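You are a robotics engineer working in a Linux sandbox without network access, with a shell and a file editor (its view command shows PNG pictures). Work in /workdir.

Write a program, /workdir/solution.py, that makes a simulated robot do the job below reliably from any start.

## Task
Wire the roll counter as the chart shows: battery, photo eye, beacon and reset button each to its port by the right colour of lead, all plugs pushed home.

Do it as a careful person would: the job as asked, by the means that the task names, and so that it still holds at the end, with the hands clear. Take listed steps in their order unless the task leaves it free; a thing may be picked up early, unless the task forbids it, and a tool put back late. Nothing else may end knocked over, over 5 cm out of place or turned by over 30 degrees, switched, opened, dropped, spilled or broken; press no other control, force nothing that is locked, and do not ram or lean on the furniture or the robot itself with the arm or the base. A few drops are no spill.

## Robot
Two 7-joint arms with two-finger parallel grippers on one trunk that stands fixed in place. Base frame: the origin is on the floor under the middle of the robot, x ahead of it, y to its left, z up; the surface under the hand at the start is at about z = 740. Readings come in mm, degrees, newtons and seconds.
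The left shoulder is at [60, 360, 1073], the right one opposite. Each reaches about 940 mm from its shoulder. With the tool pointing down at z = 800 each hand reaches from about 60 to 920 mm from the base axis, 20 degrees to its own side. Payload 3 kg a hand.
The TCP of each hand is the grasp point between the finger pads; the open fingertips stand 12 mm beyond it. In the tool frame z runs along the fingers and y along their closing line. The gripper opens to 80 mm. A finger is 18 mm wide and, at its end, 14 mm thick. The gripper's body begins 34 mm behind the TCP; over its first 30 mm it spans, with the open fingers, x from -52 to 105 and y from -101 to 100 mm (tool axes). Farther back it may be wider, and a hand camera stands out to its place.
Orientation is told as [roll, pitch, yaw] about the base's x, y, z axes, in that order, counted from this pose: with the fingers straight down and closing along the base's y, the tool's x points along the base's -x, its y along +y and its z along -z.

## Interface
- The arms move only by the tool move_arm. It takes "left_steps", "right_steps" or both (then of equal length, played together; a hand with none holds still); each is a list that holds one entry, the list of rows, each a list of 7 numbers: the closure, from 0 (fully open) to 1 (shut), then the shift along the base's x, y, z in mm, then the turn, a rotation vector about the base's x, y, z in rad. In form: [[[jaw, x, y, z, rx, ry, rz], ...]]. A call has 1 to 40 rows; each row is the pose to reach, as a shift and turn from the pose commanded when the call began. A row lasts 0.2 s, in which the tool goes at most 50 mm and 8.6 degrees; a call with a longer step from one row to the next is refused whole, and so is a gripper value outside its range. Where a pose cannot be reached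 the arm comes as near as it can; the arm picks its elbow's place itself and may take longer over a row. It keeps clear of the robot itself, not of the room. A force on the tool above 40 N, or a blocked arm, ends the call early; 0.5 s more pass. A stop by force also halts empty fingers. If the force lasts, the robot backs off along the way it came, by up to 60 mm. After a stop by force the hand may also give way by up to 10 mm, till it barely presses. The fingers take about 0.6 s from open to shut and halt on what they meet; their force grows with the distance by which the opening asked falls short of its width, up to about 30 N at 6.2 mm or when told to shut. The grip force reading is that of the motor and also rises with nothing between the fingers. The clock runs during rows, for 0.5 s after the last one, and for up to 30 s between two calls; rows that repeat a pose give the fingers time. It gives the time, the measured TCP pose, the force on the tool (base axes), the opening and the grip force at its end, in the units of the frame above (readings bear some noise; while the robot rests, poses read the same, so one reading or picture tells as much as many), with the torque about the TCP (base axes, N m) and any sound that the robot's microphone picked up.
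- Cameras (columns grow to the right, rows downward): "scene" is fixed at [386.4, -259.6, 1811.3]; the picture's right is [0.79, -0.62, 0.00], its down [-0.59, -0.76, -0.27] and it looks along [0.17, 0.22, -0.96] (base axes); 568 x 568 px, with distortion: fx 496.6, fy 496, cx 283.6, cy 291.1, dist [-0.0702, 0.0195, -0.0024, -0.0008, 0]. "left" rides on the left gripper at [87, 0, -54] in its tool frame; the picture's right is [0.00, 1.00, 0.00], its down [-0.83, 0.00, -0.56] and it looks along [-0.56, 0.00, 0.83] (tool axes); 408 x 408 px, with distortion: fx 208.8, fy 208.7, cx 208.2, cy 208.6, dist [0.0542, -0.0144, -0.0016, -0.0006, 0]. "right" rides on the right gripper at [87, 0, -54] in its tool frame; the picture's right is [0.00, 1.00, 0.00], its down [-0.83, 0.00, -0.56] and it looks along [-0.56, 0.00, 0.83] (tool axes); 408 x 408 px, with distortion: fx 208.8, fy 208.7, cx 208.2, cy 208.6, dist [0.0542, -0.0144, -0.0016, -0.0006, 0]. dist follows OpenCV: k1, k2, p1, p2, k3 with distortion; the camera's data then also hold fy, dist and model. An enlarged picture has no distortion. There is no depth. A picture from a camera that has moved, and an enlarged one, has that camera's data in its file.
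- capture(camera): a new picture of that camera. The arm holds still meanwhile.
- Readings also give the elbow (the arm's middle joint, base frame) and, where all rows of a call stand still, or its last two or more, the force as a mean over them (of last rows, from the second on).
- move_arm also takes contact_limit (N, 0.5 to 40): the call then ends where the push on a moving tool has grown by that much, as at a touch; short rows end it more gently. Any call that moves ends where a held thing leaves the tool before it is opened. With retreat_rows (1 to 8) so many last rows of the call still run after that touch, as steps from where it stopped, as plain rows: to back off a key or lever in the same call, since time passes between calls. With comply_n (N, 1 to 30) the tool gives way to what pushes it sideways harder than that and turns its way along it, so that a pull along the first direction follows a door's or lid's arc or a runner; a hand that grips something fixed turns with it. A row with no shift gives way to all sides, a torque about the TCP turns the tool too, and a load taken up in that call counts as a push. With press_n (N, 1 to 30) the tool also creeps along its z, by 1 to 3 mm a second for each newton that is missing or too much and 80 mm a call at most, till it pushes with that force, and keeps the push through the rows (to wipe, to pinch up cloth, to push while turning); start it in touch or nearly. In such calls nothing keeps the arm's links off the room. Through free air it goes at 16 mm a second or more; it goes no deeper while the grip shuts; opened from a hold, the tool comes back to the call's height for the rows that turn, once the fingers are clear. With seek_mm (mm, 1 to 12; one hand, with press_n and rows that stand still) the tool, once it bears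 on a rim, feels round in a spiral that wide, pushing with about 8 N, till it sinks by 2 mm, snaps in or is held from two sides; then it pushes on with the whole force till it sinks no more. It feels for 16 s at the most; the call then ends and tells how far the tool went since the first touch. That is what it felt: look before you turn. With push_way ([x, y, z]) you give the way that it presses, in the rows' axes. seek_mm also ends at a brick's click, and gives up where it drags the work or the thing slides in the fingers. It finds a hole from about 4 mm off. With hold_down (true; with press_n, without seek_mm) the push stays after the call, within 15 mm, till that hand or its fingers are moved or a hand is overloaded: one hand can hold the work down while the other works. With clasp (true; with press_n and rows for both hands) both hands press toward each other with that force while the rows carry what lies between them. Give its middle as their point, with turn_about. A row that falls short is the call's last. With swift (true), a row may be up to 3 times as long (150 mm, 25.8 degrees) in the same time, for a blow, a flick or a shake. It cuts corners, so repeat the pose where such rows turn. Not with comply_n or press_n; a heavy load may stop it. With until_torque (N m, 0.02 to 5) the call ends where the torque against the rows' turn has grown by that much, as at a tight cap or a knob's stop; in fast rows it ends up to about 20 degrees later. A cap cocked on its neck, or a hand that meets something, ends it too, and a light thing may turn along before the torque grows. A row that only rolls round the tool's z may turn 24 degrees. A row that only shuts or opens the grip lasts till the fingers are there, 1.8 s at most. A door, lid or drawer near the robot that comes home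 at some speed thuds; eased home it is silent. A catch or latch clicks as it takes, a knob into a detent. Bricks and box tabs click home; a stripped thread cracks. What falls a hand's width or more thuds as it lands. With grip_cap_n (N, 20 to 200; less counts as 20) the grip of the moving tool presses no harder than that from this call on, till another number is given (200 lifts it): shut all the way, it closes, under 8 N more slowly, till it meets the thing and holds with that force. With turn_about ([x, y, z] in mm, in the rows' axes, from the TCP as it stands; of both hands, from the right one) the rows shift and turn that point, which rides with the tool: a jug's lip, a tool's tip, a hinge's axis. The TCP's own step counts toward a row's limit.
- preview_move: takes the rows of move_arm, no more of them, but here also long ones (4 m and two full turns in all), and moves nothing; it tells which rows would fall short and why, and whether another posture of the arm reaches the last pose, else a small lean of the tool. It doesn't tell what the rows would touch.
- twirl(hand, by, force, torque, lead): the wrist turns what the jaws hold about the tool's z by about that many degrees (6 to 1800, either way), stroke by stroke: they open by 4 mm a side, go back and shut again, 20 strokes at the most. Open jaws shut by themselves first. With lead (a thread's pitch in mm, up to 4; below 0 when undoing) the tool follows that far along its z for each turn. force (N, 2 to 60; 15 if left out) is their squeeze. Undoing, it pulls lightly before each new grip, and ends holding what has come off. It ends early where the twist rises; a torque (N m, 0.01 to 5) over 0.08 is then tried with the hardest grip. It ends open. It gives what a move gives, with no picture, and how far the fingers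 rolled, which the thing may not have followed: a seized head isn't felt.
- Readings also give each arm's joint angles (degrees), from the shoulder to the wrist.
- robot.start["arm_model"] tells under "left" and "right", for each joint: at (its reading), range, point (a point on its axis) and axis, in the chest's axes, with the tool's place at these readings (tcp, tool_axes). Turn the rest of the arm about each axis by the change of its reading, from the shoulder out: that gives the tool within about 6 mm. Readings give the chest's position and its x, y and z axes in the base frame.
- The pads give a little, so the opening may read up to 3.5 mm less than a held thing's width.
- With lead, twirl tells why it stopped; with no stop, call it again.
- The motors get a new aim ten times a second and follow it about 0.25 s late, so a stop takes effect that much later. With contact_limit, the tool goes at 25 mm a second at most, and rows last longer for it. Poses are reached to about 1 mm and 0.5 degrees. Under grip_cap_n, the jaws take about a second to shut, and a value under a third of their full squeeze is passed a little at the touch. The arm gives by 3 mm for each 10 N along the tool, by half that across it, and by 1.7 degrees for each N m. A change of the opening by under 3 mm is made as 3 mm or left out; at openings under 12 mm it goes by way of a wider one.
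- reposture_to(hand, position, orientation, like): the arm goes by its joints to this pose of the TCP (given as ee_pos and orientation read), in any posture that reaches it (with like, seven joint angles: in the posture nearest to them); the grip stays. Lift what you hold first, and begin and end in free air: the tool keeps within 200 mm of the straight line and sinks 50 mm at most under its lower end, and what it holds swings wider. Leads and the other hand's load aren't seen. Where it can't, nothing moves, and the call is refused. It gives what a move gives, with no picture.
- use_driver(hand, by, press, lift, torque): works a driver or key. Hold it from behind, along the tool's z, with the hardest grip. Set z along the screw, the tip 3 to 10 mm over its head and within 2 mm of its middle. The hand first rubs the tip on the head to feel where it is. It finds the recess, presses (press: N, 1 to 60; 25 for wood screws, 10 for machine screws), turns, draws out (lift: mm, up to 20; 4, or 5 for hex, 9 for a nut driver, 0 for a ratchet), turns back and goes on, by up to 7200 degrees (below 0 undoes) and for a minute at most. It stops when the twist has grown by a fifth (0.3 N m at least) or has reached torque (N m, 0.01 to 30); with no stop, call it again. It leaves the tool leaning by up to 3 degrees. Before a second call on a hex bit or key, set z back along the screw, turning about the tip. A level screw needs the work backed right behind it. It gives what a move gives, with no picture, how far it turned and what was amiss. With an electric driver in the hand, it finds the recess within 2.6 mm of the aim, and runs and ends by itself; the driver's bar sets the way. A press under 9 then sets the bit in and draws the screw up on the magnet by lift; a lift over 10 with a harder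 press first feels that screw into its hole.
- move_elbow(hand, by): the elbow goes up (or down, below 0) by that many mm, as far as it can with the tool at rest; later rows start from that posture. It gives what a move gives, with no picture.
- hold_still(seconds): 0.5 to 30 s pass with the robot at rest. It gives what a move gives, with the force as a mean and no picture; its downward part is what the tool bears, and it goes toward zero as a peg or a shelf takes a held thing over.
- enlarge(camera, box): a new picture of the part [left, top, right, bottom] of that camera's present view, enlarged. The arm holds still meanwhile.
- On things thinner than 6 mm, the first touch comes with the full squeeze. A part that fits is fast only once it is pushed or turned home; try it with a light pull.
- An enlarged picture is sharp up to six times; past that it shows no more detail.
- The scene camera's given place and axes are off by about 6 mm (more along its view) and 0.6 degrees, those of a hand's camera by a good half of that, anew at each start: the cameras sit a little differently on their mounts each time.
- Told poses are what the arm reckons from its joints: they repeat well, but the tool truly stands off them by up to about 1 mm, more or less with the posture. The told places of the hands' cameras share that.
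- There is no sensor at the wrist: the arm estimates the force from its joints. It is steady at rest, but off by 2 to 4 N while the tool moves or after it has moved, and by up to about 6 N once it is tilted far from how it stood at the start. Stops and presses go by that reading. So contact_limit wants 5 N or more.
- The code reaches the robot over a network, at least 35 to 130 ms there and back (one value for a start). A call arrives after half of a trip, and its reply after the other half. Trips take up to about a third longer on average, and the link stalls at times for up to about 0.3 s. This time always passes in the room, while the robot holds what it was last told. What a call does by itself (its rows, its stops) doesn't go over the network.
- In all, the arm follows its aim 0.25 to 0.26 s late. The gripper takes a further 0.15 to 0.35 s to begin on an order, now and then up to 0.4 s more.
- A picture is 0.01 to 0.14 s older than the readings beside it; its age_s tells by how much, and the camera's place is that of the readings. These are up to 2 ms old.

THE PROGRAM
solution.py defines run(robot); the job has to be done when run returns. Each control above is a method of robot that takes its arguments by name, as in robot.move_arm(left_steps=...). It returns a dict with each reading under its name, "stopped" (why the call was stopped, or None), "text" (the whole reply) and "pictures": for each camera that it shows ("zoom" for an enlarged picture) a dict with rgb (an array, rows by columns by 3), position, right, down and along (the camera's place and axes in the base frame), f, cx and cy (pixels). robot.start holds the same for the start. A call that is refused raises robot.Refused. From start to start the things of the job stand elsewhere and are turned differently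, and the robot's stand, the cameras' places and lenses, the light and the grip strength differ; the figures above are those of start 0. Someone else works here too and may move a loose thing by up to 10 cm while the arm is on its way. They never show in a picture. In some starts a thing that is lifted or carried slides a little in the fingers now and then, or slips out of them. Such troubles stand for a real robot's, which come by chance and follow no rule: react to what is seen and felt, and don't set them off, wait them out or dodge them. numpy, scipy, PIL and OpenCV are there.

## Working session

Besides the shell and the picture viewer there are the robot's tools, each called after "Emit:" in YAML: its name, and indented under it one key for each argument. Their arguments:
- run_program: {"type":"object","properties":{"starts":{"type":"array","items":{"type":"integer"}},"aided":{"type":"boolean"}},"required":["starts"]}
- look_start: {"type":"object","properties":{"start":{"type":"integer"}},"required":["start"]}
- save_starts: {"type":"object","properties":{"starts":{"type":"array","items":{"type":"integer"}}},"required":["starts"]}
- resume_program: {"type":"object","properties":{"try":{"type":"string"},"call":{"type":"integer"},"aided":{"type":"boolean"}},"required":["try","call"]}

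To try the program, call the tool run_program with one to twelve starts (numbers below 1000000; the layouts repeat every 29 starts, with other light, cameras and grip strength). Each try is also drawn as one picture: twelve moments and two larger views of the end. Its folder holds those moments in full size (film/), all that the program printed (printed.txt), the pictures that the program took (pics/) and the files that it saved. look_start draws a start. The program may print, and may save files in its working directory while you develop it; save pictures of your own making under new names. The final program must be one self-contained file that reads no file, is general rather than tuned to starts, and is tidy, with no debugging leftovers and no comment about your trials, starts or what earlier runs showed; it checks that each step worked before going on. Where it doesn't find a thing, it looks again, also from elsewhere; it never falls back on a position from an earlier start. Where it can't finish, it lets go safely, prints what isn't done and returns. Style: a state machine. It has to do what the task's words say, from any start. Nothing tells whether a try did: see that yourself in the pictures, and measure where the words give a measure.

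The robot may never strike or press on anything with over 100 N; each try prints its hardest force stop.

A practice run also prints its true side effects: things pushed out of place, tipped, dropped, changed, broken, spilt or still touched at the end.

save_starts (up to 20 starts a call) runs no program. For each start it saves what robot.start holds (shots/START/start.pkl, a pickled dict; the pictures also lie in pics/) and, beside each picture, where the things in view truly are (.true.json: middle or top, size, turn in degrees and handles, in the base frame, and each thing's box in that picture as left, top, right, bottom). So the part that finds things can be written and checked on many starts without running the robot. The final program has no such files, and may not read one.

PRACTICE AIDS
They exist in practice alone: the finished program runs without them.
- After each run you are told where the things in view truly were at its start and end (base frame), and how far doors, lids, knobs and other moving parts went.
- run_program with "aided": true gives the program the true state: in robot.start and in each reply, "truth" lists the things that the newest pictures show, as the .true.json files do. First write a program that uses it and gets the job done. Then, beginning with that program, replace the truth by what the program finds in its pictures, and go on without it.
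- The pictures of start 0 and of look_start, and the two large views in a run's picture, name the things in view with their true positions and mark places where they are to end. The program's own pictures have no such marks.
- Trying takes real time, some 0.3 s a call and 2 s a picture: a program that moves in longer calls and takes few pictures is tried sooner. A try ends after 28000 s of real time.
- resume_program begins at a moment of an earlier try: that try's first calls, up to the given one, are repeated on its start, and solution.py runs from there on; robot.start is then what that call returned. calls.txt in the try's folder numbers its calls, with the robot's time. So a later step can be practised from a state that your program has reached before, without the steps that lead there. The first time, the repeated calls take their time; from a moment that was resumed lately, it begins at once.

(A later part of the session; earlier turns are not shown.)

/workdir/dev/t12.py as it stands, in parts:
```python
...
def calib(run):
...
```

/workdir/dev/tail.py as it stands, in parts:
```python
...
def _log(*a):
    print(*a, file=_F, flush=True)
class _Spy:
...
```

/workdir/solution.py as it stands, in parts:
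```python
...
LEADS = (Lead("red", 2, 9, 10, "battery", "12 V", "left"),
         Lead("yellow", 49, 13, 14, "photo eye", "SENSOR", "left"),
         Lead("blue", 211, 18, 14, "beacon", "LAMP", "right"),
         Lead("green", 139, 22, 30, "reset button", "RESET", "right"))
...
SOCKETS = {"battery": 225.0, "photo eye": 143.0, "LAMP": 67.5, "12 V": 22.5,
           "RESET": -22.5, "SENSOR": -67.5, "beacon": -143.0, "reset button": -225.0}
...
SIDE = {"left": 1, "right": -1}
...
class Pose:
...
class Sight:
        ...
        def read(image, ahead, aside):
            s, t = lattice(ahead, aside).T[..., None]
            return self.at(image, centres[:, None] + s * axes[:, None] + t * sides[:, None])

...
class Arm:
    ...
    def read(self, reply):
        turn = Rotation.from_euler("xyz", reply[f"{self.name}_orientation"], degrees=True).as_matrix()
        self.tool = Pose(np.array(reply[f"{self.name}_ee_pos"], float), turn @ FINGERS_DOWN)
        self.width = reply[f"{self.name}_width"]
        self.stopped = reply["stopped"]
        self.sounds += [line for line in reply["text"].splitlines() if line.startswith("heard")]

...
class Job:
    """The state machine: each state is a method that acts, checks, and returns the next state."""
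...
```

```bash
cd /workdir; cat src/f_plan.py
```

```text
# ---------------------------------------------------------------- planning

@dataclass(frozen=True)
class Grasp:
    stance: np.ndarray
    opening: float
    cost: float
    thickness: float    # of what it takes


def tip_drop(tilt):
    """How far the lowest edge of the fingertips is below the TCP."""
    return FINGERTIP * np.cos(np.radians(tilt)) + FINGER_WIDTH / 2 * np.sin(np.radians(tilt))


def spare_room(stance, opening, solids):
    """The hand's least gap to the solids on its way down to a stance."""
    return clearance([raised(stance, by) for by in (0, 25, 60, 120)], hand_shape(opening), solids)


def finger_room(clutter, stance):
    """How far to either side the fingers can reach in a stance before they stand on some of the clutter."""
    offsets = (clutter - stance[:3]) @ tool_pose(stance).R
    in_line = (abs(offsets[:, 0]) < FINGER_WIDTH / 2 + 4) & (offsets[:, 2] < FINGERTIP + 0.5)
    return abs(offsets[in_line, 1]).min(initial=99) - CORD_RADIUS


def grasps_at(arm, point, courses, skews, thickness, tip_height, tilts, clutter, solids, margin=6):
    """The ways to close the fingers round something that runs through `point` along one of the courses.

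    The hand may stand askew to it, since the pads turn it straight as they close.
    """
    grasps = []
    for course, askew, tilt in lattice(courses, skews, tilts):
        stance = stance_at(point * [1, 1, 0] + (tip_height + tip_drop(tilt)) * UP, tilt, arm.wrist_yaw(course + askew))
        snug = thickness / np.cos(np.radians(askew)) + FINGER_WIDTH * np.tan(np.radians(abs(askew)))
        play = min(2 * (finger_room(clutter, stance) - FINGER_THICKNESS - 1) - snug, 18)
        if play >= margin and arm.spare_reach(stance) > 0:
            gap = spare_room(stance, snug + play, solids)
            if gap >= margin:
                cost = 0.5 * abs(askew) + 0.4 * tilt + 2 * max(15 - gap, 0) + 1.5 * (18 - play) + 0.1 * abs(stance[4])
                grasps.append(Grasp(stance, snug + play, cost, thickness))
    return sorted(grasps, key=lambda grasp: grasp.cost)


def plug_grasps(arm, plug, lay, solids, margin):
    """The ways to take a plug as it is to be held for plugging in, best first."""
    point = plug.point(BODY_LENGTH / 2 - GRIP_BEHIND)
    if not on_table(point):
        return []
    clutter = lay.clutter(but=plug)
    clutter = clutter[np.linalg.norm((clutter - plug.point(-25))[:, :2], axis=1) > 9]
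    return grasps_at(arm, point, [plug.yaw], SKEWS, 2 * BODY_RADIUS, TIP_HEIGHT, [GRIP_TILT], clutter, solids, margin)


def seating_stance(stance, plug, lead, socket):
    """Where the hand is when the plug that it holds is home, leaning so as to level it if there is room."""
    tip = tool_pose(stance).inverse().apply(plug.point(BODY_LENGTH / 2 + lead.pin)) * [1, 0, 1]
    for tilt in np.linspace(stance[3] - plug.pitch, stance[3], 6):
        offset = tool_pose(stance_at([0, 0, 0], tilt, 0)).apply(tip)
        home = stance_at([lead.pin, SOCKETS[socket], SOCKET_HEIGHT] - offset, tilt, 0)
        if clearance([home], HAND, BOXES) > 3:
            break
    return home


def carrying_way(start, goal, lead, solids):
    """A low way for a plug to the front of a socket, round the end of the row if need be."""
    plug = tool_pose(stance_at([0, 0, 0], GRIP_TILT, 0)).inverse().apply(
        lattice([0, GRIP_BEHIND, GRIP_BEHIND + lead.pin], [-BODY_RADIUS, BODY_RADIUS], [-tip_drop(GRIP_TILT)]))
    shape = np.r_[hand_shape(2 * BODY_RADIUS), plug]
    last = at_height(goal, max(goal[2], CARRY_HEIGHT))
    ways = [[at_height(start, CARRY_HEIGHT), last, goal]]
    for height in (CARRY_HEIGHT, 115, SAFE_HEIGHT):
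        for yaw, x in lattice([start[4] / 2, start[4], 0], [goal[0], -130]):
            ways.append([at_height(start, height), stance_at([x, start[1], height], GRIP_TILT, yaw), last, goal])
    needed = min(12, clearance([start, goal], shape, solids) - 1)
    return next((way for way in ways if clearance(steps_along(way, 15), shape, solids) > needed), ways[-1])


def hoisting_way(start, goal, side):
    """A way that lifts a lead by one plug till it hangs free, and lays it out beside the row."""
    landing = side * max(side * goal[1] + 260, 440)
    return [at_height(start, 120),
            stance_at([55, landing, HOIST_HEIGHT], GRIP_TILT, 0),
            stance_at([10, landing - side * 150, 300], GRIP_TILT, 0),
            stance_at([-65, goal[1], SAFE_HEIGHT], GRIP_TILT, 0),
            at_height(goal, CARRY_HEIGHT), goal]


def cord_grasps(arm, lay, solids):
    """The ways to pinch a lead's cord where it lies by itself: the index of its point and a grasp, for each."""
    tree = spatial.cKDTree(lay.cord)
    rest = Lay(lay.lead, lay.plugs, lay.cord[:0], lay.others).clutter()
    for i in np.unique(np.round(lay.cord / 10), axis=0, return_index=True)[1]:
        near = lay.cord[tree.query_ball_point(lay.cord[i], 11)]
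        if len(near) > 5 and on_table(lay.cord[i], 3):
            point = lay.cord[tree.query_ball_point(lay.cord[i], 4)].mean(0)
            course = yaw_of(np.linalg.svd(near - near.mean(0))[2][0])
            along, across = abs((lay.cord - point) @ np.c_[heading(course), heading(course + 90)]).T
            apart = lay.cord[(along > 30) | (across > 5 + along ** 2 / 50)] + CORD_RADIUS * UP
            for grasp in grasps_at(arm, point, [course, course + 180], (0, -20, 20, -40, 40), 2 * CORD_RADIUS,
                                   PINCH_TIP_HEIGHT, [0, 15, 30], np.r_[apart, rest], solids)[:2]:
                yield i, grasp


def pinches(arm, lay, plug, solids):
    """Where a lead can be held to shift `plug`: (cost, grasp, length of cord up to it), best first.

    The plug itself, the cord next to it and the bend between two loose plugs give the surest result.
    """
    found = []
    for ahead in (-7, 0, 7) if on_table(plug.centre) else ():
        grasps = grasps_at(arm, plug.point(ahead), [plug.yaw, plug.yaw + 180], WIDE_SKEWS, 2 * BODY_RADIUS,
                           2 * CORD_RADIUS + 0.8, [0], lay.clutter(but=plug), solids)
        found += [(grasp.cost + abs(ahead), grasp, 0) for grasp in grasps[:2]]
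    if len(lay.cord) == 0:
        return found
    ends = spatial.cKDTree(lay.cord).query([each.point(-BODY_LENGTH) for each in (plug, *lay.plugs)])[1]
    lengths = sparse.csgraph.dijkstra(linked(lay.cord), indices=ends)
    for i, grasp in cord_grasps(arm, lay, solids):
        length = CORD_LENGTH - lengths[1:, i].min() if np.isinf(lengths[0, i]) else lengths[0, i]
        doubt = 10 + 0.6 * max(length - 30, 0)
        if len(lay.plugs) == 2:
            doubt = min(doubt, 0.6 * abs(length - CORD_LENGTH / 2))
        if 10 < length < CORD_LENGTH - 80:
            found.append((grasp.cost + min(doubt, 70), grasp, length))
    return sorted(found, key=lambda pinch: pinch[0])


def towed(start, goal, trailer):
    """By how many degrees something at `trailer` swings round while its hitch goes straight to `goal`."""
    back, bar = (start - goal)[:2], (trailer - start)[:2]
    angle = wrap(yaw_of(bar) - yaw_of(back))
    shrink = np.exp(-np.linalg.norm(back) / np.linalg.norm(bar))
    return 2 * np.degrees(np.arctan(np.tan(np.radians(angle) / 2) * shrink)) - angle


def moved(plug, start, goal, swing):
    turn = pose_from([0, 0, 0, 0, 0, swing])
    return Plug(goal + turn.apply(plug.centre - start), turn.apply(plug.axis))


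def place_cost(arm, plug, clutter, anchor, solids):
    """How poor a place this would be for a plug that is to be picked up, allowing for its doubt.

    A lead that is plugged in at `anchor` stays on the table, but draws back a plug that is far from there.
    """
    point = plug.point(BODY_LENGTH / 2 - GRIP_BEHIND) * [1, 1, 0] + GRIP_HEIGHT * UP
    stances = [stance_at(point, GRIP_TILT, arm.wrist_yaw(plug.yaw + askew)) for askew in (-15, 15)]
    gap = max(clearance([stance], hand_shape(36), solids) for stance in stances)
    crowd = np.linalg.norm((clutter - point)[:, :2], axis=1).min(initial=99)
    border, stretch = (150, 0) if anchor is None else (70, np.linalg.norm(plug.centre - anchor))
    return (3 * max(35 - gap, 0) + 3 * max(30 - max(map(arm.spare_reach, stances)), 0) + 3.5 * max(42 - crowd, 0)
            + 1.5 * max(TABLE_FRONT + border - plug.centre[0], 0) + 3 * max(abs(plug.centre[1]) + 110 - TABLE_SIDE, 0)
            + 0.3 * max(abs(plug.yaw) - 20, 0) + 1.5 * max(stretch - 255, 0))


def resting_stance(arm, clutter, anchor, solids):
    """Where to put down a plug that is in the hand."""
    places = lattice(np.arange(-120, 100, 30), arm.side * np.arange(20, 480, 40), [GRIP_HEIGHT])
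    place = min(places, key=lambda place: place_cost(arm, Plug(place, heading(0)), clutter, anchor, solids)
                + 0.1 * np.linalg.norm(place - arm.stance[:3]))
    return stance_at(place, arm.stance[3], 0)


def carries(arm, start, plug, lay, anchor, solids):
    """Short moves of a plug that is held closely: (cost, goal, swing) for each."""
    far_cord = lay.cord[np.linalg.norm(lay.cord - plug.centre, axis=1) > 70]
    clutter = np.concatenate([far_cord, Lay(lay.lead, lay.plugs, far_cord[:0], lay.others).clutter(but=plug)])
    front = lay.cord[:, 0].min(initial=0)
    for dx, dy, swing in lattice(np.arange(-125, 76, 25), np.arange(-125, 126, 25), [-20, 0, 20]):
        if 20 < np.hypot(dx, dy) < 140:
            goal = start + [dx, dy, 0]
            overhang = max(TABLE_FRONT - front - dx, 0) if dx < 0 else 0
            after = moved(plug, start, goal, swing)
            crossed = sum(other.beside(plug.centre) * other.beside(after.centre) < 0
                          for other in lay.plugs if other is not plug)
            yield (0.3 * np.hypot(dx, dy) + 0.4 * abs(swing) + 0.7 * overhang + 50 * crossed
                   + place_cost(arm, after, clutter, anchor, solids)), goal, swing


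def tows(arm, start, plug, lay, anchor, solids):
    """Straight tows of a lead with its plugs trailing: (cost, goal, swing) for each."""
    middle = np.mean([each.centre for each in lay.plugs], 0)
    others = spatial.cKDTree(np.r_[lay.others[:, :2], [[9e3, 0]]])
    for goal in lattice(np.arange(TABLE_FRONT + 12, 101, 30), arm.side * np.arange(20, 581, 35), [0]):
        angle = abs(wrap(yaw_of(middle - start) - yaw_of(start - goal)))
        if angle > 100 or np.linalg.norm(goal - start) < 40:
            continue
        hitches = np.linspace(start, goal, 7)[1:]
        trail = np.array([moved(each, start, hitch, towed(start, hitch, middle)).centre
                          for hitch in hitches for each in lay.plugs])
        swing = towed(start, goal, middle)
        yield (0.1 * np.linalg.norm(goal - start) + 0.4 * max(angle - 45, 0) + 4 * (gaps(trail, solids) < 5).sum()
               + 5 * (others.query(trail[:, :2])[0] < 15).sum() + 80 * lay.huddled
               + place_cost(arm, moved(plug, start, goal, swing), lay.others, anchor, solids)), goal, swing


def plan_shift(arm, lay, plug, anchor, spent, solids):
    """Where to pinch a lead and how to move it, so that `plug` comes to lie in the open.

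    `anchor` is where its cord leaves the other plug if that is in already; places in `spent`
    have been tried in vain. Returns the grasp and the way from it, or None.
    """
    plans, tried = [], []
    for cost, grasp, length in pinches(arm, lay, plug, solids):
        start = grasp.stance[:3] * [1, 1, 0]
        if any(np.linalg.norm(grasp.stance - other) < 40 for other in tried):
            continue
        tried.append(grasp.stance)
        cost += 60 * sum(np.linalg.norm(start - other) < 25 for other in spent)
        for more, goal, swing in (carries if length < 70 else tows)(arm, start, plug, lay, anchor, solids):
            end = stance_at(goal + grasp.stance[2] * UP, grasp.stance[3], grasp.stance[4] + swing)
            if (on_table(goal, 10) and arm.spare_reach(end) > 0
                    and (anchor is None or np.linalg.norm(goal - anchor) < CORD_LENGTH - length - 20)):
                plans.append((cost + more, grasp, end))
        if len(tried) == 8:
            break
    for _, grasp, end in sorted(plans, key=lambda plan: plan[0])[:100]:
        for lift in (18, 45, 75):
            way = [raised(grasp.stance, lift), raised(end, lift), end]
            if clearance(steps_along(way, 15), hand_shape(grasp.opening), solids) > 5:
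                if arm.reaches(arm.way_to(grasp.stance, solids) + way):
                    return grasp, way
                break
    return None


def plan_hang(arm, lay, solids):
    """Where to pinch a tangled lead, and a way that lets it hang out and lays it down with its plugs ahead.

    It is held a little off its middle, so that the plugs come to lie one behind the other.
    """
    if len(lay.cord) == 0:
        return None
    ends = np.mean([plug.centre for plug in lay.plugs] or lay.cord, 0)
    aside = min(arm.side * np.arange(385, 521, 35),
                key=lambda y: place_cost(arm, Plug(np.array([30, y, 0]), heading(0)), lay.others, None, solids))
    grasps = [grasp for _, grasp in cord_grasps(arm, lay, solids)]
    grasps.sort(key=lambda grasp: grasp.cost + abs(np.linalg.norm(grasp.stance[:3] - ends) - 140))
    for grasp in grasps[:20]:
        _, _, height, tilt, yaw = grasp.stance
        end = stance_at([TABLE_FRONT + 35, aside, height], tilt, yaw - yaw_of(ends - grasp.stance[:3]))
        way = [raised(grasp.stance, SAFE_HEIGHT), end + [185, 0, 290, 0, 0], raised(end, 25), end]
        if arm.spare_reach(end) > 0 and arm.reaches(arm.way_to(grasp.stance, solids) + way):
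            return grasp, way
    return None
```

```bash
cd /workdir; awk '{ if (length($0) > 122) print FILENAME": "FNR": "length($0) }' solution.py; python3 - <<'E'
import ast,re
src=open('solution.py').read()
t=ast.parse(src)
names=set()
for n in ast.walk(t):
    if isinstance(n,(ast.FunctionDef,ast.ClassDef)): names.add(n.name)
for n in t.body:
    if isinstance(n,ast.Assign):
        for tt in n.targets:
            for x in ast.walk(tt):
                if isinstance(x,ast.Name): names.add(x.id)
for n in sorted(names):
    if len(re.findall(r'\b'+n+r'\b',src))<2: print('unused',n)
E
grep -n -i -E "open\(|pickle|truth|start [0-9]|trial|earlier run|TODO|debug" solution.py; cp solution.py dev/final_041.py; rm -rf dev/src_041; cp -r src dev/src_041; md5sum solution.py; ls runs | tail -25
```

```text
unused __matmul__
314da36cdc7b9cc238e0d753ae276df6  solution.py
035_start726958
035_start732130
036_start434054
037_start434054
038_start434054
039_start113228
039_start153572
039_start240445
039_start433935
039_start466869
039_start584809
039_start607106
039_start827214
039_start85885
039_start894934
040_start167923
040_start199549
040_start242711
040_start318220
040_start359068
040_start390826
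040_start41485
040_start714501
040_start764258
040_start846785
```

Emit:
run_program:
  starts: [714501,242711,764258,364401]

```text
start 714501: the program ran to its end; ended at 365 s after 280 calls; force stops 0; side effects: none; picture: runs/041_start714501/film.png
truly, at the start (base frame, mm): blue lead middle [622.0, -494.0, 743.0]; blue plug middle [739.0, -476.0, 747.0], turned -92.0 degrees; blue plug middle [737.0, -520.0, 747.0], turned -92.0 degrees; red lead middle [572.0, 238.0, 743.0]; red plug middle [673.0, 295.0, 747.0], turned -71.0 degrees; red plug middle [687.0, 253.0, 747.0], turned -71.0 degrees; green lead middle [806.0, -314.0, 743.0]; green plug middle [925.0, -284.0, 747.0], turned -116.0 degrees; green plug middle [905.0, -324.0, 747.0], turned -116.0 degrees; yellow lead middle [623.0, 452.0, 743.0]; yellow plug middle [733.0, 410.0, 747.0], turned -121.0 degrees; yellow plug middle [710.0, 373.0, 747.0], turned -121.0 degrees
truly, at the end (base frame, mm): blue lead middle [610.0, -88.0, 769.0]; blue plug middle [697.0, -193.0, 780.0], turned -90.0 degrees; blue plug middle [697.0, 18.0, 780.0], turned -90.0 degrees; red lead middle [614.0, 73.0, 762.0]; red plug middle [695.0, -27.0, 780.0], turned -90.0 degrees; red plug middle [695.0, 175.0, 780.0], turned -90.0 degrees; green lead middle [615.0, -167.0, 765.0]; green plug middle [705.0, -275.0, 780.0], turned -90.0 degrees; green plug middle [705.0, -72.0, 780.0], turned -90.0 degrees; yellow lead middle [612.0, -11.0, 766.0]; yellow plug middle [697.0, -117.0, 780.0], turned -90.0 degrees; yellow plug middle [697.0, 93.0, 780.0], turned -89.0 degrees

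start 242711: the program ran to its end; ended at 451 s after 347 calls; force stops 0; side effects: none; picture: runs/041_start242711/film.png
truly, at the start (base frame, mm): blue lead middle [754.0, -509.0, 743.0]; blue plug middle [844.0, -433.0, 747.0], turned -61.0 degrees; blue plug middle [866.0, -472.0, 747.0], turned -61.0 degrees; red lead middle [646.0, 302.0, 743.0]; red plug middle [752.0, 349.0, 747.0], turned -77.0 degrees; red plug middle [762.0, 306.0, 747.0], turned -77.0 degrees; green lead middle [605.0, -273.0, 743.0]; green plug middle [724.0, -315.0, 747.0], turned -120.0 degrees; green plug middle [701.0, -354.0, 747.0], turned -120.0 degrees; yellow lead middle [761.0, 373.0, 743.0]; yellow plug middle [840.0, 358.0, 747.0], turned -66.0 degrees; yellow plug middle [858.0, 318.0, 747.0], turned -66.0 degrees
truly, at the end (base frame, mm): blue lead middle [609.0, -37.0, 770.0]; blue plug middle [697.0, -143.0, 780.0], turned -90.0 degrees; blue plug middle [697.0, 67.0, 780.0], turned -90.0 degrees; red lead middle [613.0, 123.0, 762.0]; red plug middle [695.0, 23.0, 780.0], turned -91.0 degrees; red plug middle [695.0, 225.0, 780.0], turned -90.0 degrees; green lead middle [612.0, -123.0, 766.0]; green plug middle [705.0, -225.0, 780.0], turned -90.0 degrees; green plug middle [705.0, -23.0, 780.0], turned -90.0 degrees; yellow lead middle [623.0, 35.0, 767.0]; yellow plug middle [697.0, -67.0, 780.0], turned -90.0 degrees; yellow plug middle [697.0, 143.0, 780.0], turned -90.0 degrees

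start 764258: the program ran to its end; ended at 473 s after 343 calls; force stops 0; side effects: none; picture: runs/041_start764258/film.png
truly, at the start (base frame, mm): blue lead middle [796.0, -353.0, 743.0]; blue plug middle [900.0, -305.0, 747.0], turned -113.0 degrees; blue plug middle [883.0, -346.0, 747.0], turned -113.0 degrees; red lead middle [796.0, 331.0, 743.0]; red plug middle [911.0, 326.0, 747.0], turned -103.0 degrees; red plug middle [902.0, 284.0, 747.0], turned -103.0 degrees; green lead middle [616.0, -353.0, 743.0]; green plug middle [737.0, -315.0, 747.0], turned -83.0 degrees; green plug middle [742.0, -359.0, 747.0], turned -83.0 degrees; yellow lead middle [627.0, 368.0, 743.0]; yellow plug middle [714.0, 449.0, 747.0], turned -58.0 degrees; yellow plug middle [737.0, 411.0, 747.0], turned -58.0 degrees
truly, at the end (base frame, mm): blue lead middle [616.0, -35.0, 771.0]; blue plug middle [697.0, -143.0, 780.0], turned -90.0 degrees; blue plug middle [697.0, 68.0, 780.0], turned -90.0 degrees; red lead middle [615.0, 119.0, 765.0]; red plug middle [695.0, 23.0, 780.0], turned -90.0 degrees; red plug middle [695.0, 225.0, 780.0], turned -89.0 degrees; green lead middle [609.0, -123.0, 769.0]; green plug middle [705.0, -225.0, 780.0], turned -90.0 degrees; green plug middle [705.0, -22.0, 780.0], turned -90.0 degrees; yellow lead middle [601.0, 47.0, 768.0]; yellow plug middle [697.0, -67.0, 780.0], turned -91.0 degrees; yellow plug middle [697.0, 143.0, 780.0], turned -90.0 degrees

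start 364401: the program ran to its end; ended at 562 s after 379 calls; force stops 0; side effects: none; picture: runs/041_start364401/film.png
truly, at the start (base frame, mm): blue lead middle [591.0, -362.0, 743.0]; blue plug middle [703.0, -325.0, 747.0], turned -83.0 degrees; blue plug middle [709.0, -369.0, 747.0], turned -83.0 degrees; red lead middle [720.0, 389.0, 743.0]; red plug middle [834.0, 410.0, 747.0], turned -89.0 degrees; red plug middle [833.0, 366.0, 747.0], turned -90.0 degrees; green lead middle [697.0, -287.0, 743.0]; green plug middle [805.0, -229.0, 747.0], turned -65.0 degrees; green plug middle [824.0, -269.0, 747.0], turned -65.0 degrees; yellow lead middle [680.0, 408.0, 745.0]; yellow plug middle [759.0, 499.0, 747.0], turned -51.0 degrees; yellow plug middle [785.0, 458.0, 747.0], turned -52.0 degrees
truly, at the end (base frame, mm): blue lead middle [611.0, 13.0, 769.0]; blue plug middle [697.0, -93.0, 780.0], turned -90.0 degrees; blue plug middle [697.0, 118.0, 780.0], turned -90.0 degrees; red lead middle [614.0, 173.0, 762.0]; red plug middle [695.0, 73.0, 780.0], turned -90.0 degrees; red plug middle [695.0, 275.0, 780.0], turned -90.0 degrees; green lead middle [608.0, -74.0, 771.0]; green plug middle [705.0, -175.0, 780.0], turned -90.0 degrees; green plug middle [705.0, 28.0, 780.0], turned -90.0 degrees; yellow lead middle [609.0, 90.0, 771.0]; yellow plug middle [697.0, 193.0, 780.0], turned 90.0 degrees; yellow plug middle [697.0, -17.0, 780.0], turned 90.0 degrees
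```

```bash
cd /workdir; cat runs/041_*/printed.txt; cat dev/ends.py; python3 dev/ends.py 160 041_start714501 041_start242711 041_start764258 041_start364401
```

```text
import glob,os,cv2,sys,numpy as np
rows=[]
for r in sys.argv[2:]:
    F=sorted(glob.glob(f'/workdir/runs/{r}/pics/*zoom*.png'),key=lambda f:int(os.path.basename(f).split('_')[0]))[-8:]
    s=int(sys.argv[1]); ims=[cv2.resize(cv2.imread(f)[::-1,::-1],(s,s),interpolation=cv2.INTER_AREA) for f in F]
    rows+=[np.hstack(ims[:4]),np.hstack(ims[4:])] if s>200 else [np.hstack(ims)]
cv2.imwrite('/workdir/view/a.png',np.vstack(rows))
```

View /workdir/view/a.png

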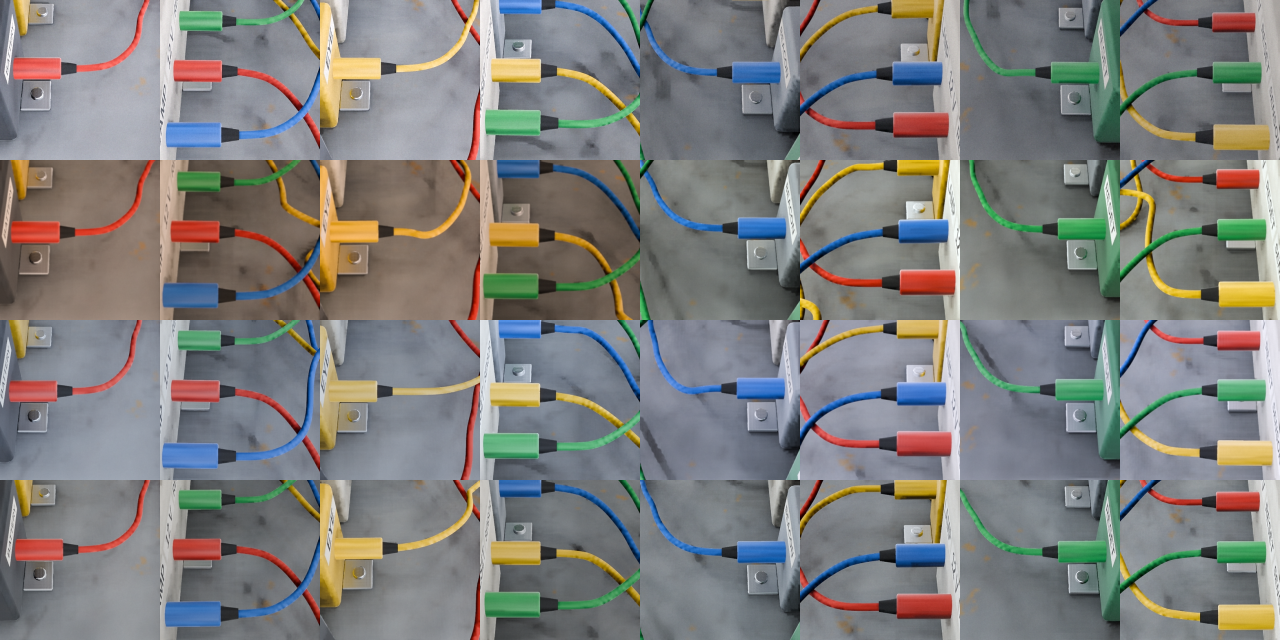

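```bash
cd /workdir; cat dev/t34.py; echo ------; cat dev/lib.py; echo -----; cat dev/tail.py; echo ----; sed -n 250,275p runs/040_start714501/calls.txt; ls runs/040_start714501
```

```text
exec(open('dev/t12.py').read())
for run in sys.argv[1:]:
    frame,m=calib(run)
    print(run,'row',frame.p,Rotation.from_matrix(frame.R).as_rotvec(degrees=True))
    for h in m: print('  ',h,m[h].p,Rotation.from_matrix(m[h].R).as_rotvec(degrees=True))
    for f,v,t,l in aims2(run):
        p=held_plug(v,t,l)
        print('  ',os.path.basename(f),l.colour,'tcp',t,'centre',p.centre-t,'pitch %.1f'%p.pitch,'scr',screened(v,t,l))
------
import sys, glob, json, os, pickle, numpy as np, cv2, time
src=''.join(open(f).read() for f in sorted(glob.glob('/workdir/src/[a-z]_*.py')))
exec(compile(src,'core','exec'),globals())
def pic(f):
    f=f.replace('.png','').replace('.json','')
    d=json.load(open(f+'.json')); d['rgb']=cv2.imread(f+'.png')[...,::-1].copy(); return d
def pics(run,cam): return [pic(f) for f in sorted(glob.glob(f'{run}/pics/*_{cam}.png'))]
def truth0(layout):
    T={}
    for c in ['scene','left','right']:
        for t in json.load(open(f'/workdir/shots/{layout%29}/pics/000_{c}.true.json'))['things']: T[(t['name'],tuple(t['centre']))]=t
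    return list(T.values())
def show(f,ims,cols):
    ims=[(np.clip(i,0,1)*255).astype(np.uint8) if i.dtype!=np.uint8 else i for i in ims]
    ims=[np.dstack([i]*3) if i.ndim==2 else i for i in ims]
    H=max(i.shape[0] for i in ims); W=max(i.shape[1] for i in ims)
    ims=[np.pad(i,((0,H-i.shape[0]+2),(0,W-i.shape[1]+2),(0,0))) for i in ims]
    while len(ims)%cols: ims.append(np.zeros_like(ims[0]))
    cv2.imwrite(f,np.vstack([np.hstack(ims[i:i+cols]) for i in range(0,len(ims),cols)])[...,::-1])
np.set_printoptions(precision=2,suppress=True,linewidth=200)
def entries(run):
    """log entries of picture calls, with 'file' and a corrected View maker"""
    L=[e for e in pickle.load(open(f'/workdir/runs/{run}/log.pkl','rb')) if e['call'] in('capture','enlarge')]
    F=[f for f in sorted(glob.glob(f'/workdir/runs/{run}/pics/*.png'),key=lambda f:int(os.path.basename(f).split('_')[0])) if not os.path.basename(f).startswith('000')]
    for e,f in zip(L,F): e['file']=f
    return L[:len(F)]
def eview(e):
    a=e['arms'][e['hand']]; return View(pic(e['file']),Pose(a[0],a[1]),Pose(a[2],a[3]))
def upright(e,size=400):
    im=cv2.resize(pic(e['file'])['rgb'][::-1,::-1].copy(),(size,size),interpolation=cv2.INTER_CUBIC)
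    cv2.putText(im,f"{e['file'].split('/')[-3][9:]} {e['n']} {e['state'][:6]} {e['lead']}",(4,16),0,.5,(255,255,0),1); return im
class _R:
    start=pickle.load(open('/workdir/shots/0/start.pkl','rb'))
    def preview_move(s,**k): return dict(text='ok')
def earm(e):
    a=e['arms'][e['hand']]; arm=Arm(_R(),e['hand']); arm.frame=Pose(a[0],a[1]); arm.mount=Pose(a[2],a[3]); arm.tool=Pose(a[4],a[5]); return arm
def esolids(e): return solids_with(e['plugged'])
def elead(e): return [l for l in LEADS if l.colour==e['lead']][0]
def elay(e): return read_lay(Sight(eview(e),esolids(e)),elead(e))
COL=dict(red=(255,0,0),yellow=(255,255,0),blue=(0,60,255),green=(0,255,0))
def plan_image(lay,side,solids=BOXES,k=.6):
    P=lambda p:(int((330-(p[1]-side*270))*k),int((300-p[0])*k))
    im=np.full((int(560*k),int(680*k),3),90,np.uint8); cv2.rectangle(im,P([-200,-640]),P([420,640]),(130,130,130),-1)
    for lo,hi in solids: cv2.rectangle(im,P(lo),P(hi),(30,30,30),1)
    for q in lay.others: cv2.circle(im,P(q),1,(200,200,200),-1)
    for q in np.concatenate([lay.cord,*[plug_points(p,lay.lead) for p in lay.plugs]]): cv2.circle(im,P(q),1,COL[lay.lead.colour],-1)
    return im,P
-----


# ---- dev tail (logging only)
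import pickle, time
np.set_printoptions(precision=1, suppress=True, linewidth=200)
_LOG = []
_F = open("log.txt", "w")
def _log(*a):
    print(*a, file=_F, flush=True)
class _Spy:
    def __init__(s, robot):
        s._r = robot; s.start = robot.start; s.Refused = robot.Refused; s.n = 0; s.truth = robot.start.get("truth"); s.t = 0; s.job = None; s.state = ""
    def __getattr__(s, name):
        f = getattr(s._r, name)
        def call(**kw):
            r = f(**kw); s.n += 1; s.truth = r.get("truth", s.truth); s.t = r.get("time", s.t)
            if name == "reposture_to":
                _log(f"   {s.n} t{s.t} REPOSTURE", kw, r[kw["hand"] + "_joint angles"], r["stopped"])
            elif name == "move_arm":
                h = "left" if "left_steps" in kw else "right"
                a = s.job.arms[h]; keep = list(a.sounds); a.read(r); a.sounds = keep
                ex = [l for l in r["text"].split("\n") if "heard" in l or "went" in l or "short" in l]
                _log(f"   {s.n} t{s.t} {h[0]} {len(kw[h+'_steps'][0])}r", a.stance, "F", r[h + "_contact_force"], "w", r[h + "_width"], "g", r[h + "_grip_force"], "J", np.round(r[h + "_joint angles"]).astype(int), {k: v for k, v in kw.items() if "steps" not in k and k != "push_way"} or "", r["stopped"] or "", *ex)
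            elif name == "preview_move":
                if "short" in r["text"]: _log(f"   {s.n} preview", r["text"][:200])
            else: _log(f"   {s.n} {name}", kw.get("camera"))
            j = s.job
            _LOG.append(dict(n=s.n, call=name, state=s.state, truth=s.truth, lead=j.lead and j.lead.colour, socket=j.socket, plugged=set(j.plugged),
                             hand=j.arm and j.arm.name, arms={h: (a.frame.p, a.frame.R, a.mount.p, a.mount.R, a.tool.p, a.tool.R) for h, a in j.arms.items()}))
            return r
        return call
def _true_plugs(spy, job):
    out = []
    for t in spy.truth or []:
        if job.lead and t["name"] == job.lead.colour + " plug":
            c = job.arm.frame.inverse().apply(np.array(t["centre"]) + heading(t["yaw"] + 90) * (5 - job.lead.pin / 2))
            out.append(f"({c[0]:.0f} {c[1]:.0f} {c[2]:.0f} y{wrap(t['yaw']+90):.0f} t{t['tilt']})")
    return " ".join(out)
def run(robot):
    spy = _Spy(robot); job = spy.job = Job(spy); state = job.locate_row; seq = []
    try:
        while state:
            spy.state = state.__name__
            _log(f"{spy.state} {job.lead and job.lead.colour} {job.socket} t{spy.t} truth {_true_plugs(spy, job)}")
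            if spy.state in ("pick", "shift_lead", "lay_out_afresh"): _log("   seen", *[f"{p.centre[:2]} y{p.yaw:.0f}" for p in job.lay.plugs], len(job.lay.cord))
            n = len(job.plugged)
            seq.append(dict(survey="s", shift_lead="D", pick="p", carry="c", insert="i", put_down="B", unplug="U", lay_out_afresh="H", check_plug="v", press_again="P", feel_for_plug="F", look_again="L").get(spy.state, ""))
            state = state()
            if len(job.plugged) > n: seq.append(" ")
            if spy.t > DEV_LIMIT: _log("limit"); break
    finally:
        pickle.dump(_LOG, open("log.pkl", "wb"))
        print("".join(seq), len(job.checked), "t", spy.t)
_gap = Job.seated_gap
def _seated(self):
    g = _gap(self); _log("   gap", self.lead.colour, self.socket, g); return g
Job.seated_gap = _seated
_take = Job.take
def _took(self, grasp):
    _log("   take", grasp.stance, f"open {grasp.opening:.0f} thick {grasp.thickness}"); return _take(self, grasp)
Job.take = _took
_held = held_plug
def held_plug(view, tcp, lead):
    p = _held(view, tcp, lead); _log(f"   held pitch {p.pitch:.1f} centre", p.centre - tcp); return p
_screened = screened
def screened(view, tcp, lead):
    r = _screened(view, tcp, lead)
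    if r: _log("   SCREENED")
    return r
DEV_LIMIT = 1500
----
250 350.8 s move_arm
251 355.2 s move_arm
252 356.1 s move_arm
253 357.1 s move_arm
254 357.1 s enlarge
255 358.1 s move_arm
256 358.2 s enlarge
257 359.5 s move_arm
258 377.1 s move_arm
259 380.4 s move_arm
260 382.4 s move_arm
261 385.1 s move_arm
262 385.9 s move_arm
263 387.0 s move_arm
264 387.1 s preview_move
265 390.2 s move_arm
266 391.0 s move_arm
267 391.0 s enlarge
268 391.5 s preview_move
269 394.5 s move_arm
270 395.2 s move_arm
271 395.3 s capture
272 396.3 s enlarge
273 397.2 s preview_move
274 400.0 s move_arm
275 400.0 s enlarge
calib.pkl
calls.txt
film
film.png
pics
printed.txt
solution.py
```

```bash
cd /workdir; python3 - <<'E'
exec(open('dev/t12.py').read())
frame,m=calib('040_start714501')
txt=f'''

# ---- temporary: resume with a rebuilt state
def run(robot):
    spy = _Spy(robot)
    start = dict(robot.start)
    start["pictures"] = {{h: robot.capture(camera=h)["pictures"][h] for h in SIDE}}
    start.setdefault("chest position", [0, 0, 1073])
    spy.start = start
    job = spy.job = Job(spy)
    frame = Pose(np.array({frame.p.tolist()}), np.array({frame.R.tolist()}))
    mounts = dict(left=Pose(np.array({m['left'].p.tolist()}), np.array({m['left'].R.tolist()})),
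                  right=Pose(np.array({m['right'].p.tolist()}), np.array({m['right'].R.tolist()})))
    for h, a in job.arms.items():
        a.frame, a.mount = frame, mounts[h]
    job.plugged = set(SOCKETS) - {{"RESET"}}
    job.firm = job.plugged - {{"reset button"}}
    job.lead, job.socket, job.arm = LEADS[3], "reset button", job.arms["right"]
    job.arm.opening = 24
    state, seq = job.find_slipped_plug, []
    while state:
        spy.state = state.__name__
        _log(f"{{spy.state}} {{job.lead and job.lead.colour}} {{job.socket}} t{{spy.t}}")
        seq.append(spy.state)
        state = state()
    print(" ".join(s for s in seq if s != "choose_socket"), len(job.checked))
'''
open('dev/tail_resume.py','w').write(txt)
E
cat dev/final_041.py dev/tail.py dev/tail_resume.py > solution.py; python3 -m py_compile solution.py
```

```text
(no output)
```

Emit:
resume_program:
  try: "040_start714501"
  call: 263

```text
start 714501: the program ran to its end; ended at 589 s after 169 calls; force stops 0; side effects: none; picture: runs/042_start714501/film.png
truly, at the start (base frame, mm): blue lead middle [622.0, -494.0, 743.0]; blue plug middle [739.0, -476.0, 747.0], turned -92.0 degrees; blue plug middle [737.0, -520.0, 747.0], turned -92.0 degrees; red lead middle [572.0, 238.0, 743.0]; red plug middle [673.0, 295.0, 747.0], turned -71.0 degrees; red plug middle [687.0, 253.0, 747.0], turned -71.0 degrees; green lead middle [806.0, -314.0, 743.0]; green plug middle [925.0, -284.0, 747.0], turned -116.0 degrees; green plug middle [905.0, -324.0, 747.0], turned -116.0 degrees; yellow lead middle [623.0, 452.0, 743.0]; yellow plug middle [733.0, 410.0, 747.0], turned -121.0 degrees; yellow plug middle [710.0, 373.0, 747.0], turned -121.0 degrees
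truly, at the end (base frame, mm): blue lead middle [609.0, -88.0, 770.0]; blue plug middle [697.0, -193.0, 780.0], turned -90.0 degrees; blue plug middle [697.0, 18.0, 780.0], turned -90.0 degrees; red lead middle [614.0, 73.0, 761.0]; red plug middle [695.0, -27.0, 780.0], turned -90.0 degrees; red plug middle [695.0, 175.0, 780.0], turned -90.0 degrees; green lead middle [612.0, -166.0, 781.0]; green plug middle [705.0, -274.0, 780.0], turned 90.0 degrees; green plug middle [705.0, -72.0, 780.0], turned -90.0 degrees; yellow lead middle [612.0, -12.0, 766.0]; yellow plug middle [697.0, -117.0, 780.0], turned -90.0 degrees; yellow plug middle [697.0, 93.0, 780.0], turned -90.0 degrees
find_slipped_plug feel_for_plug survey pick survey pick carry aim insert check_plug check_plug check_plug check_plug check_plug check_plug check_plug feel_for_plug survey shift_lead survey pick carry aim insert check_plug check_plug check_plug check_plug check_plug check_plug check_plug check_plug finish report 8
```

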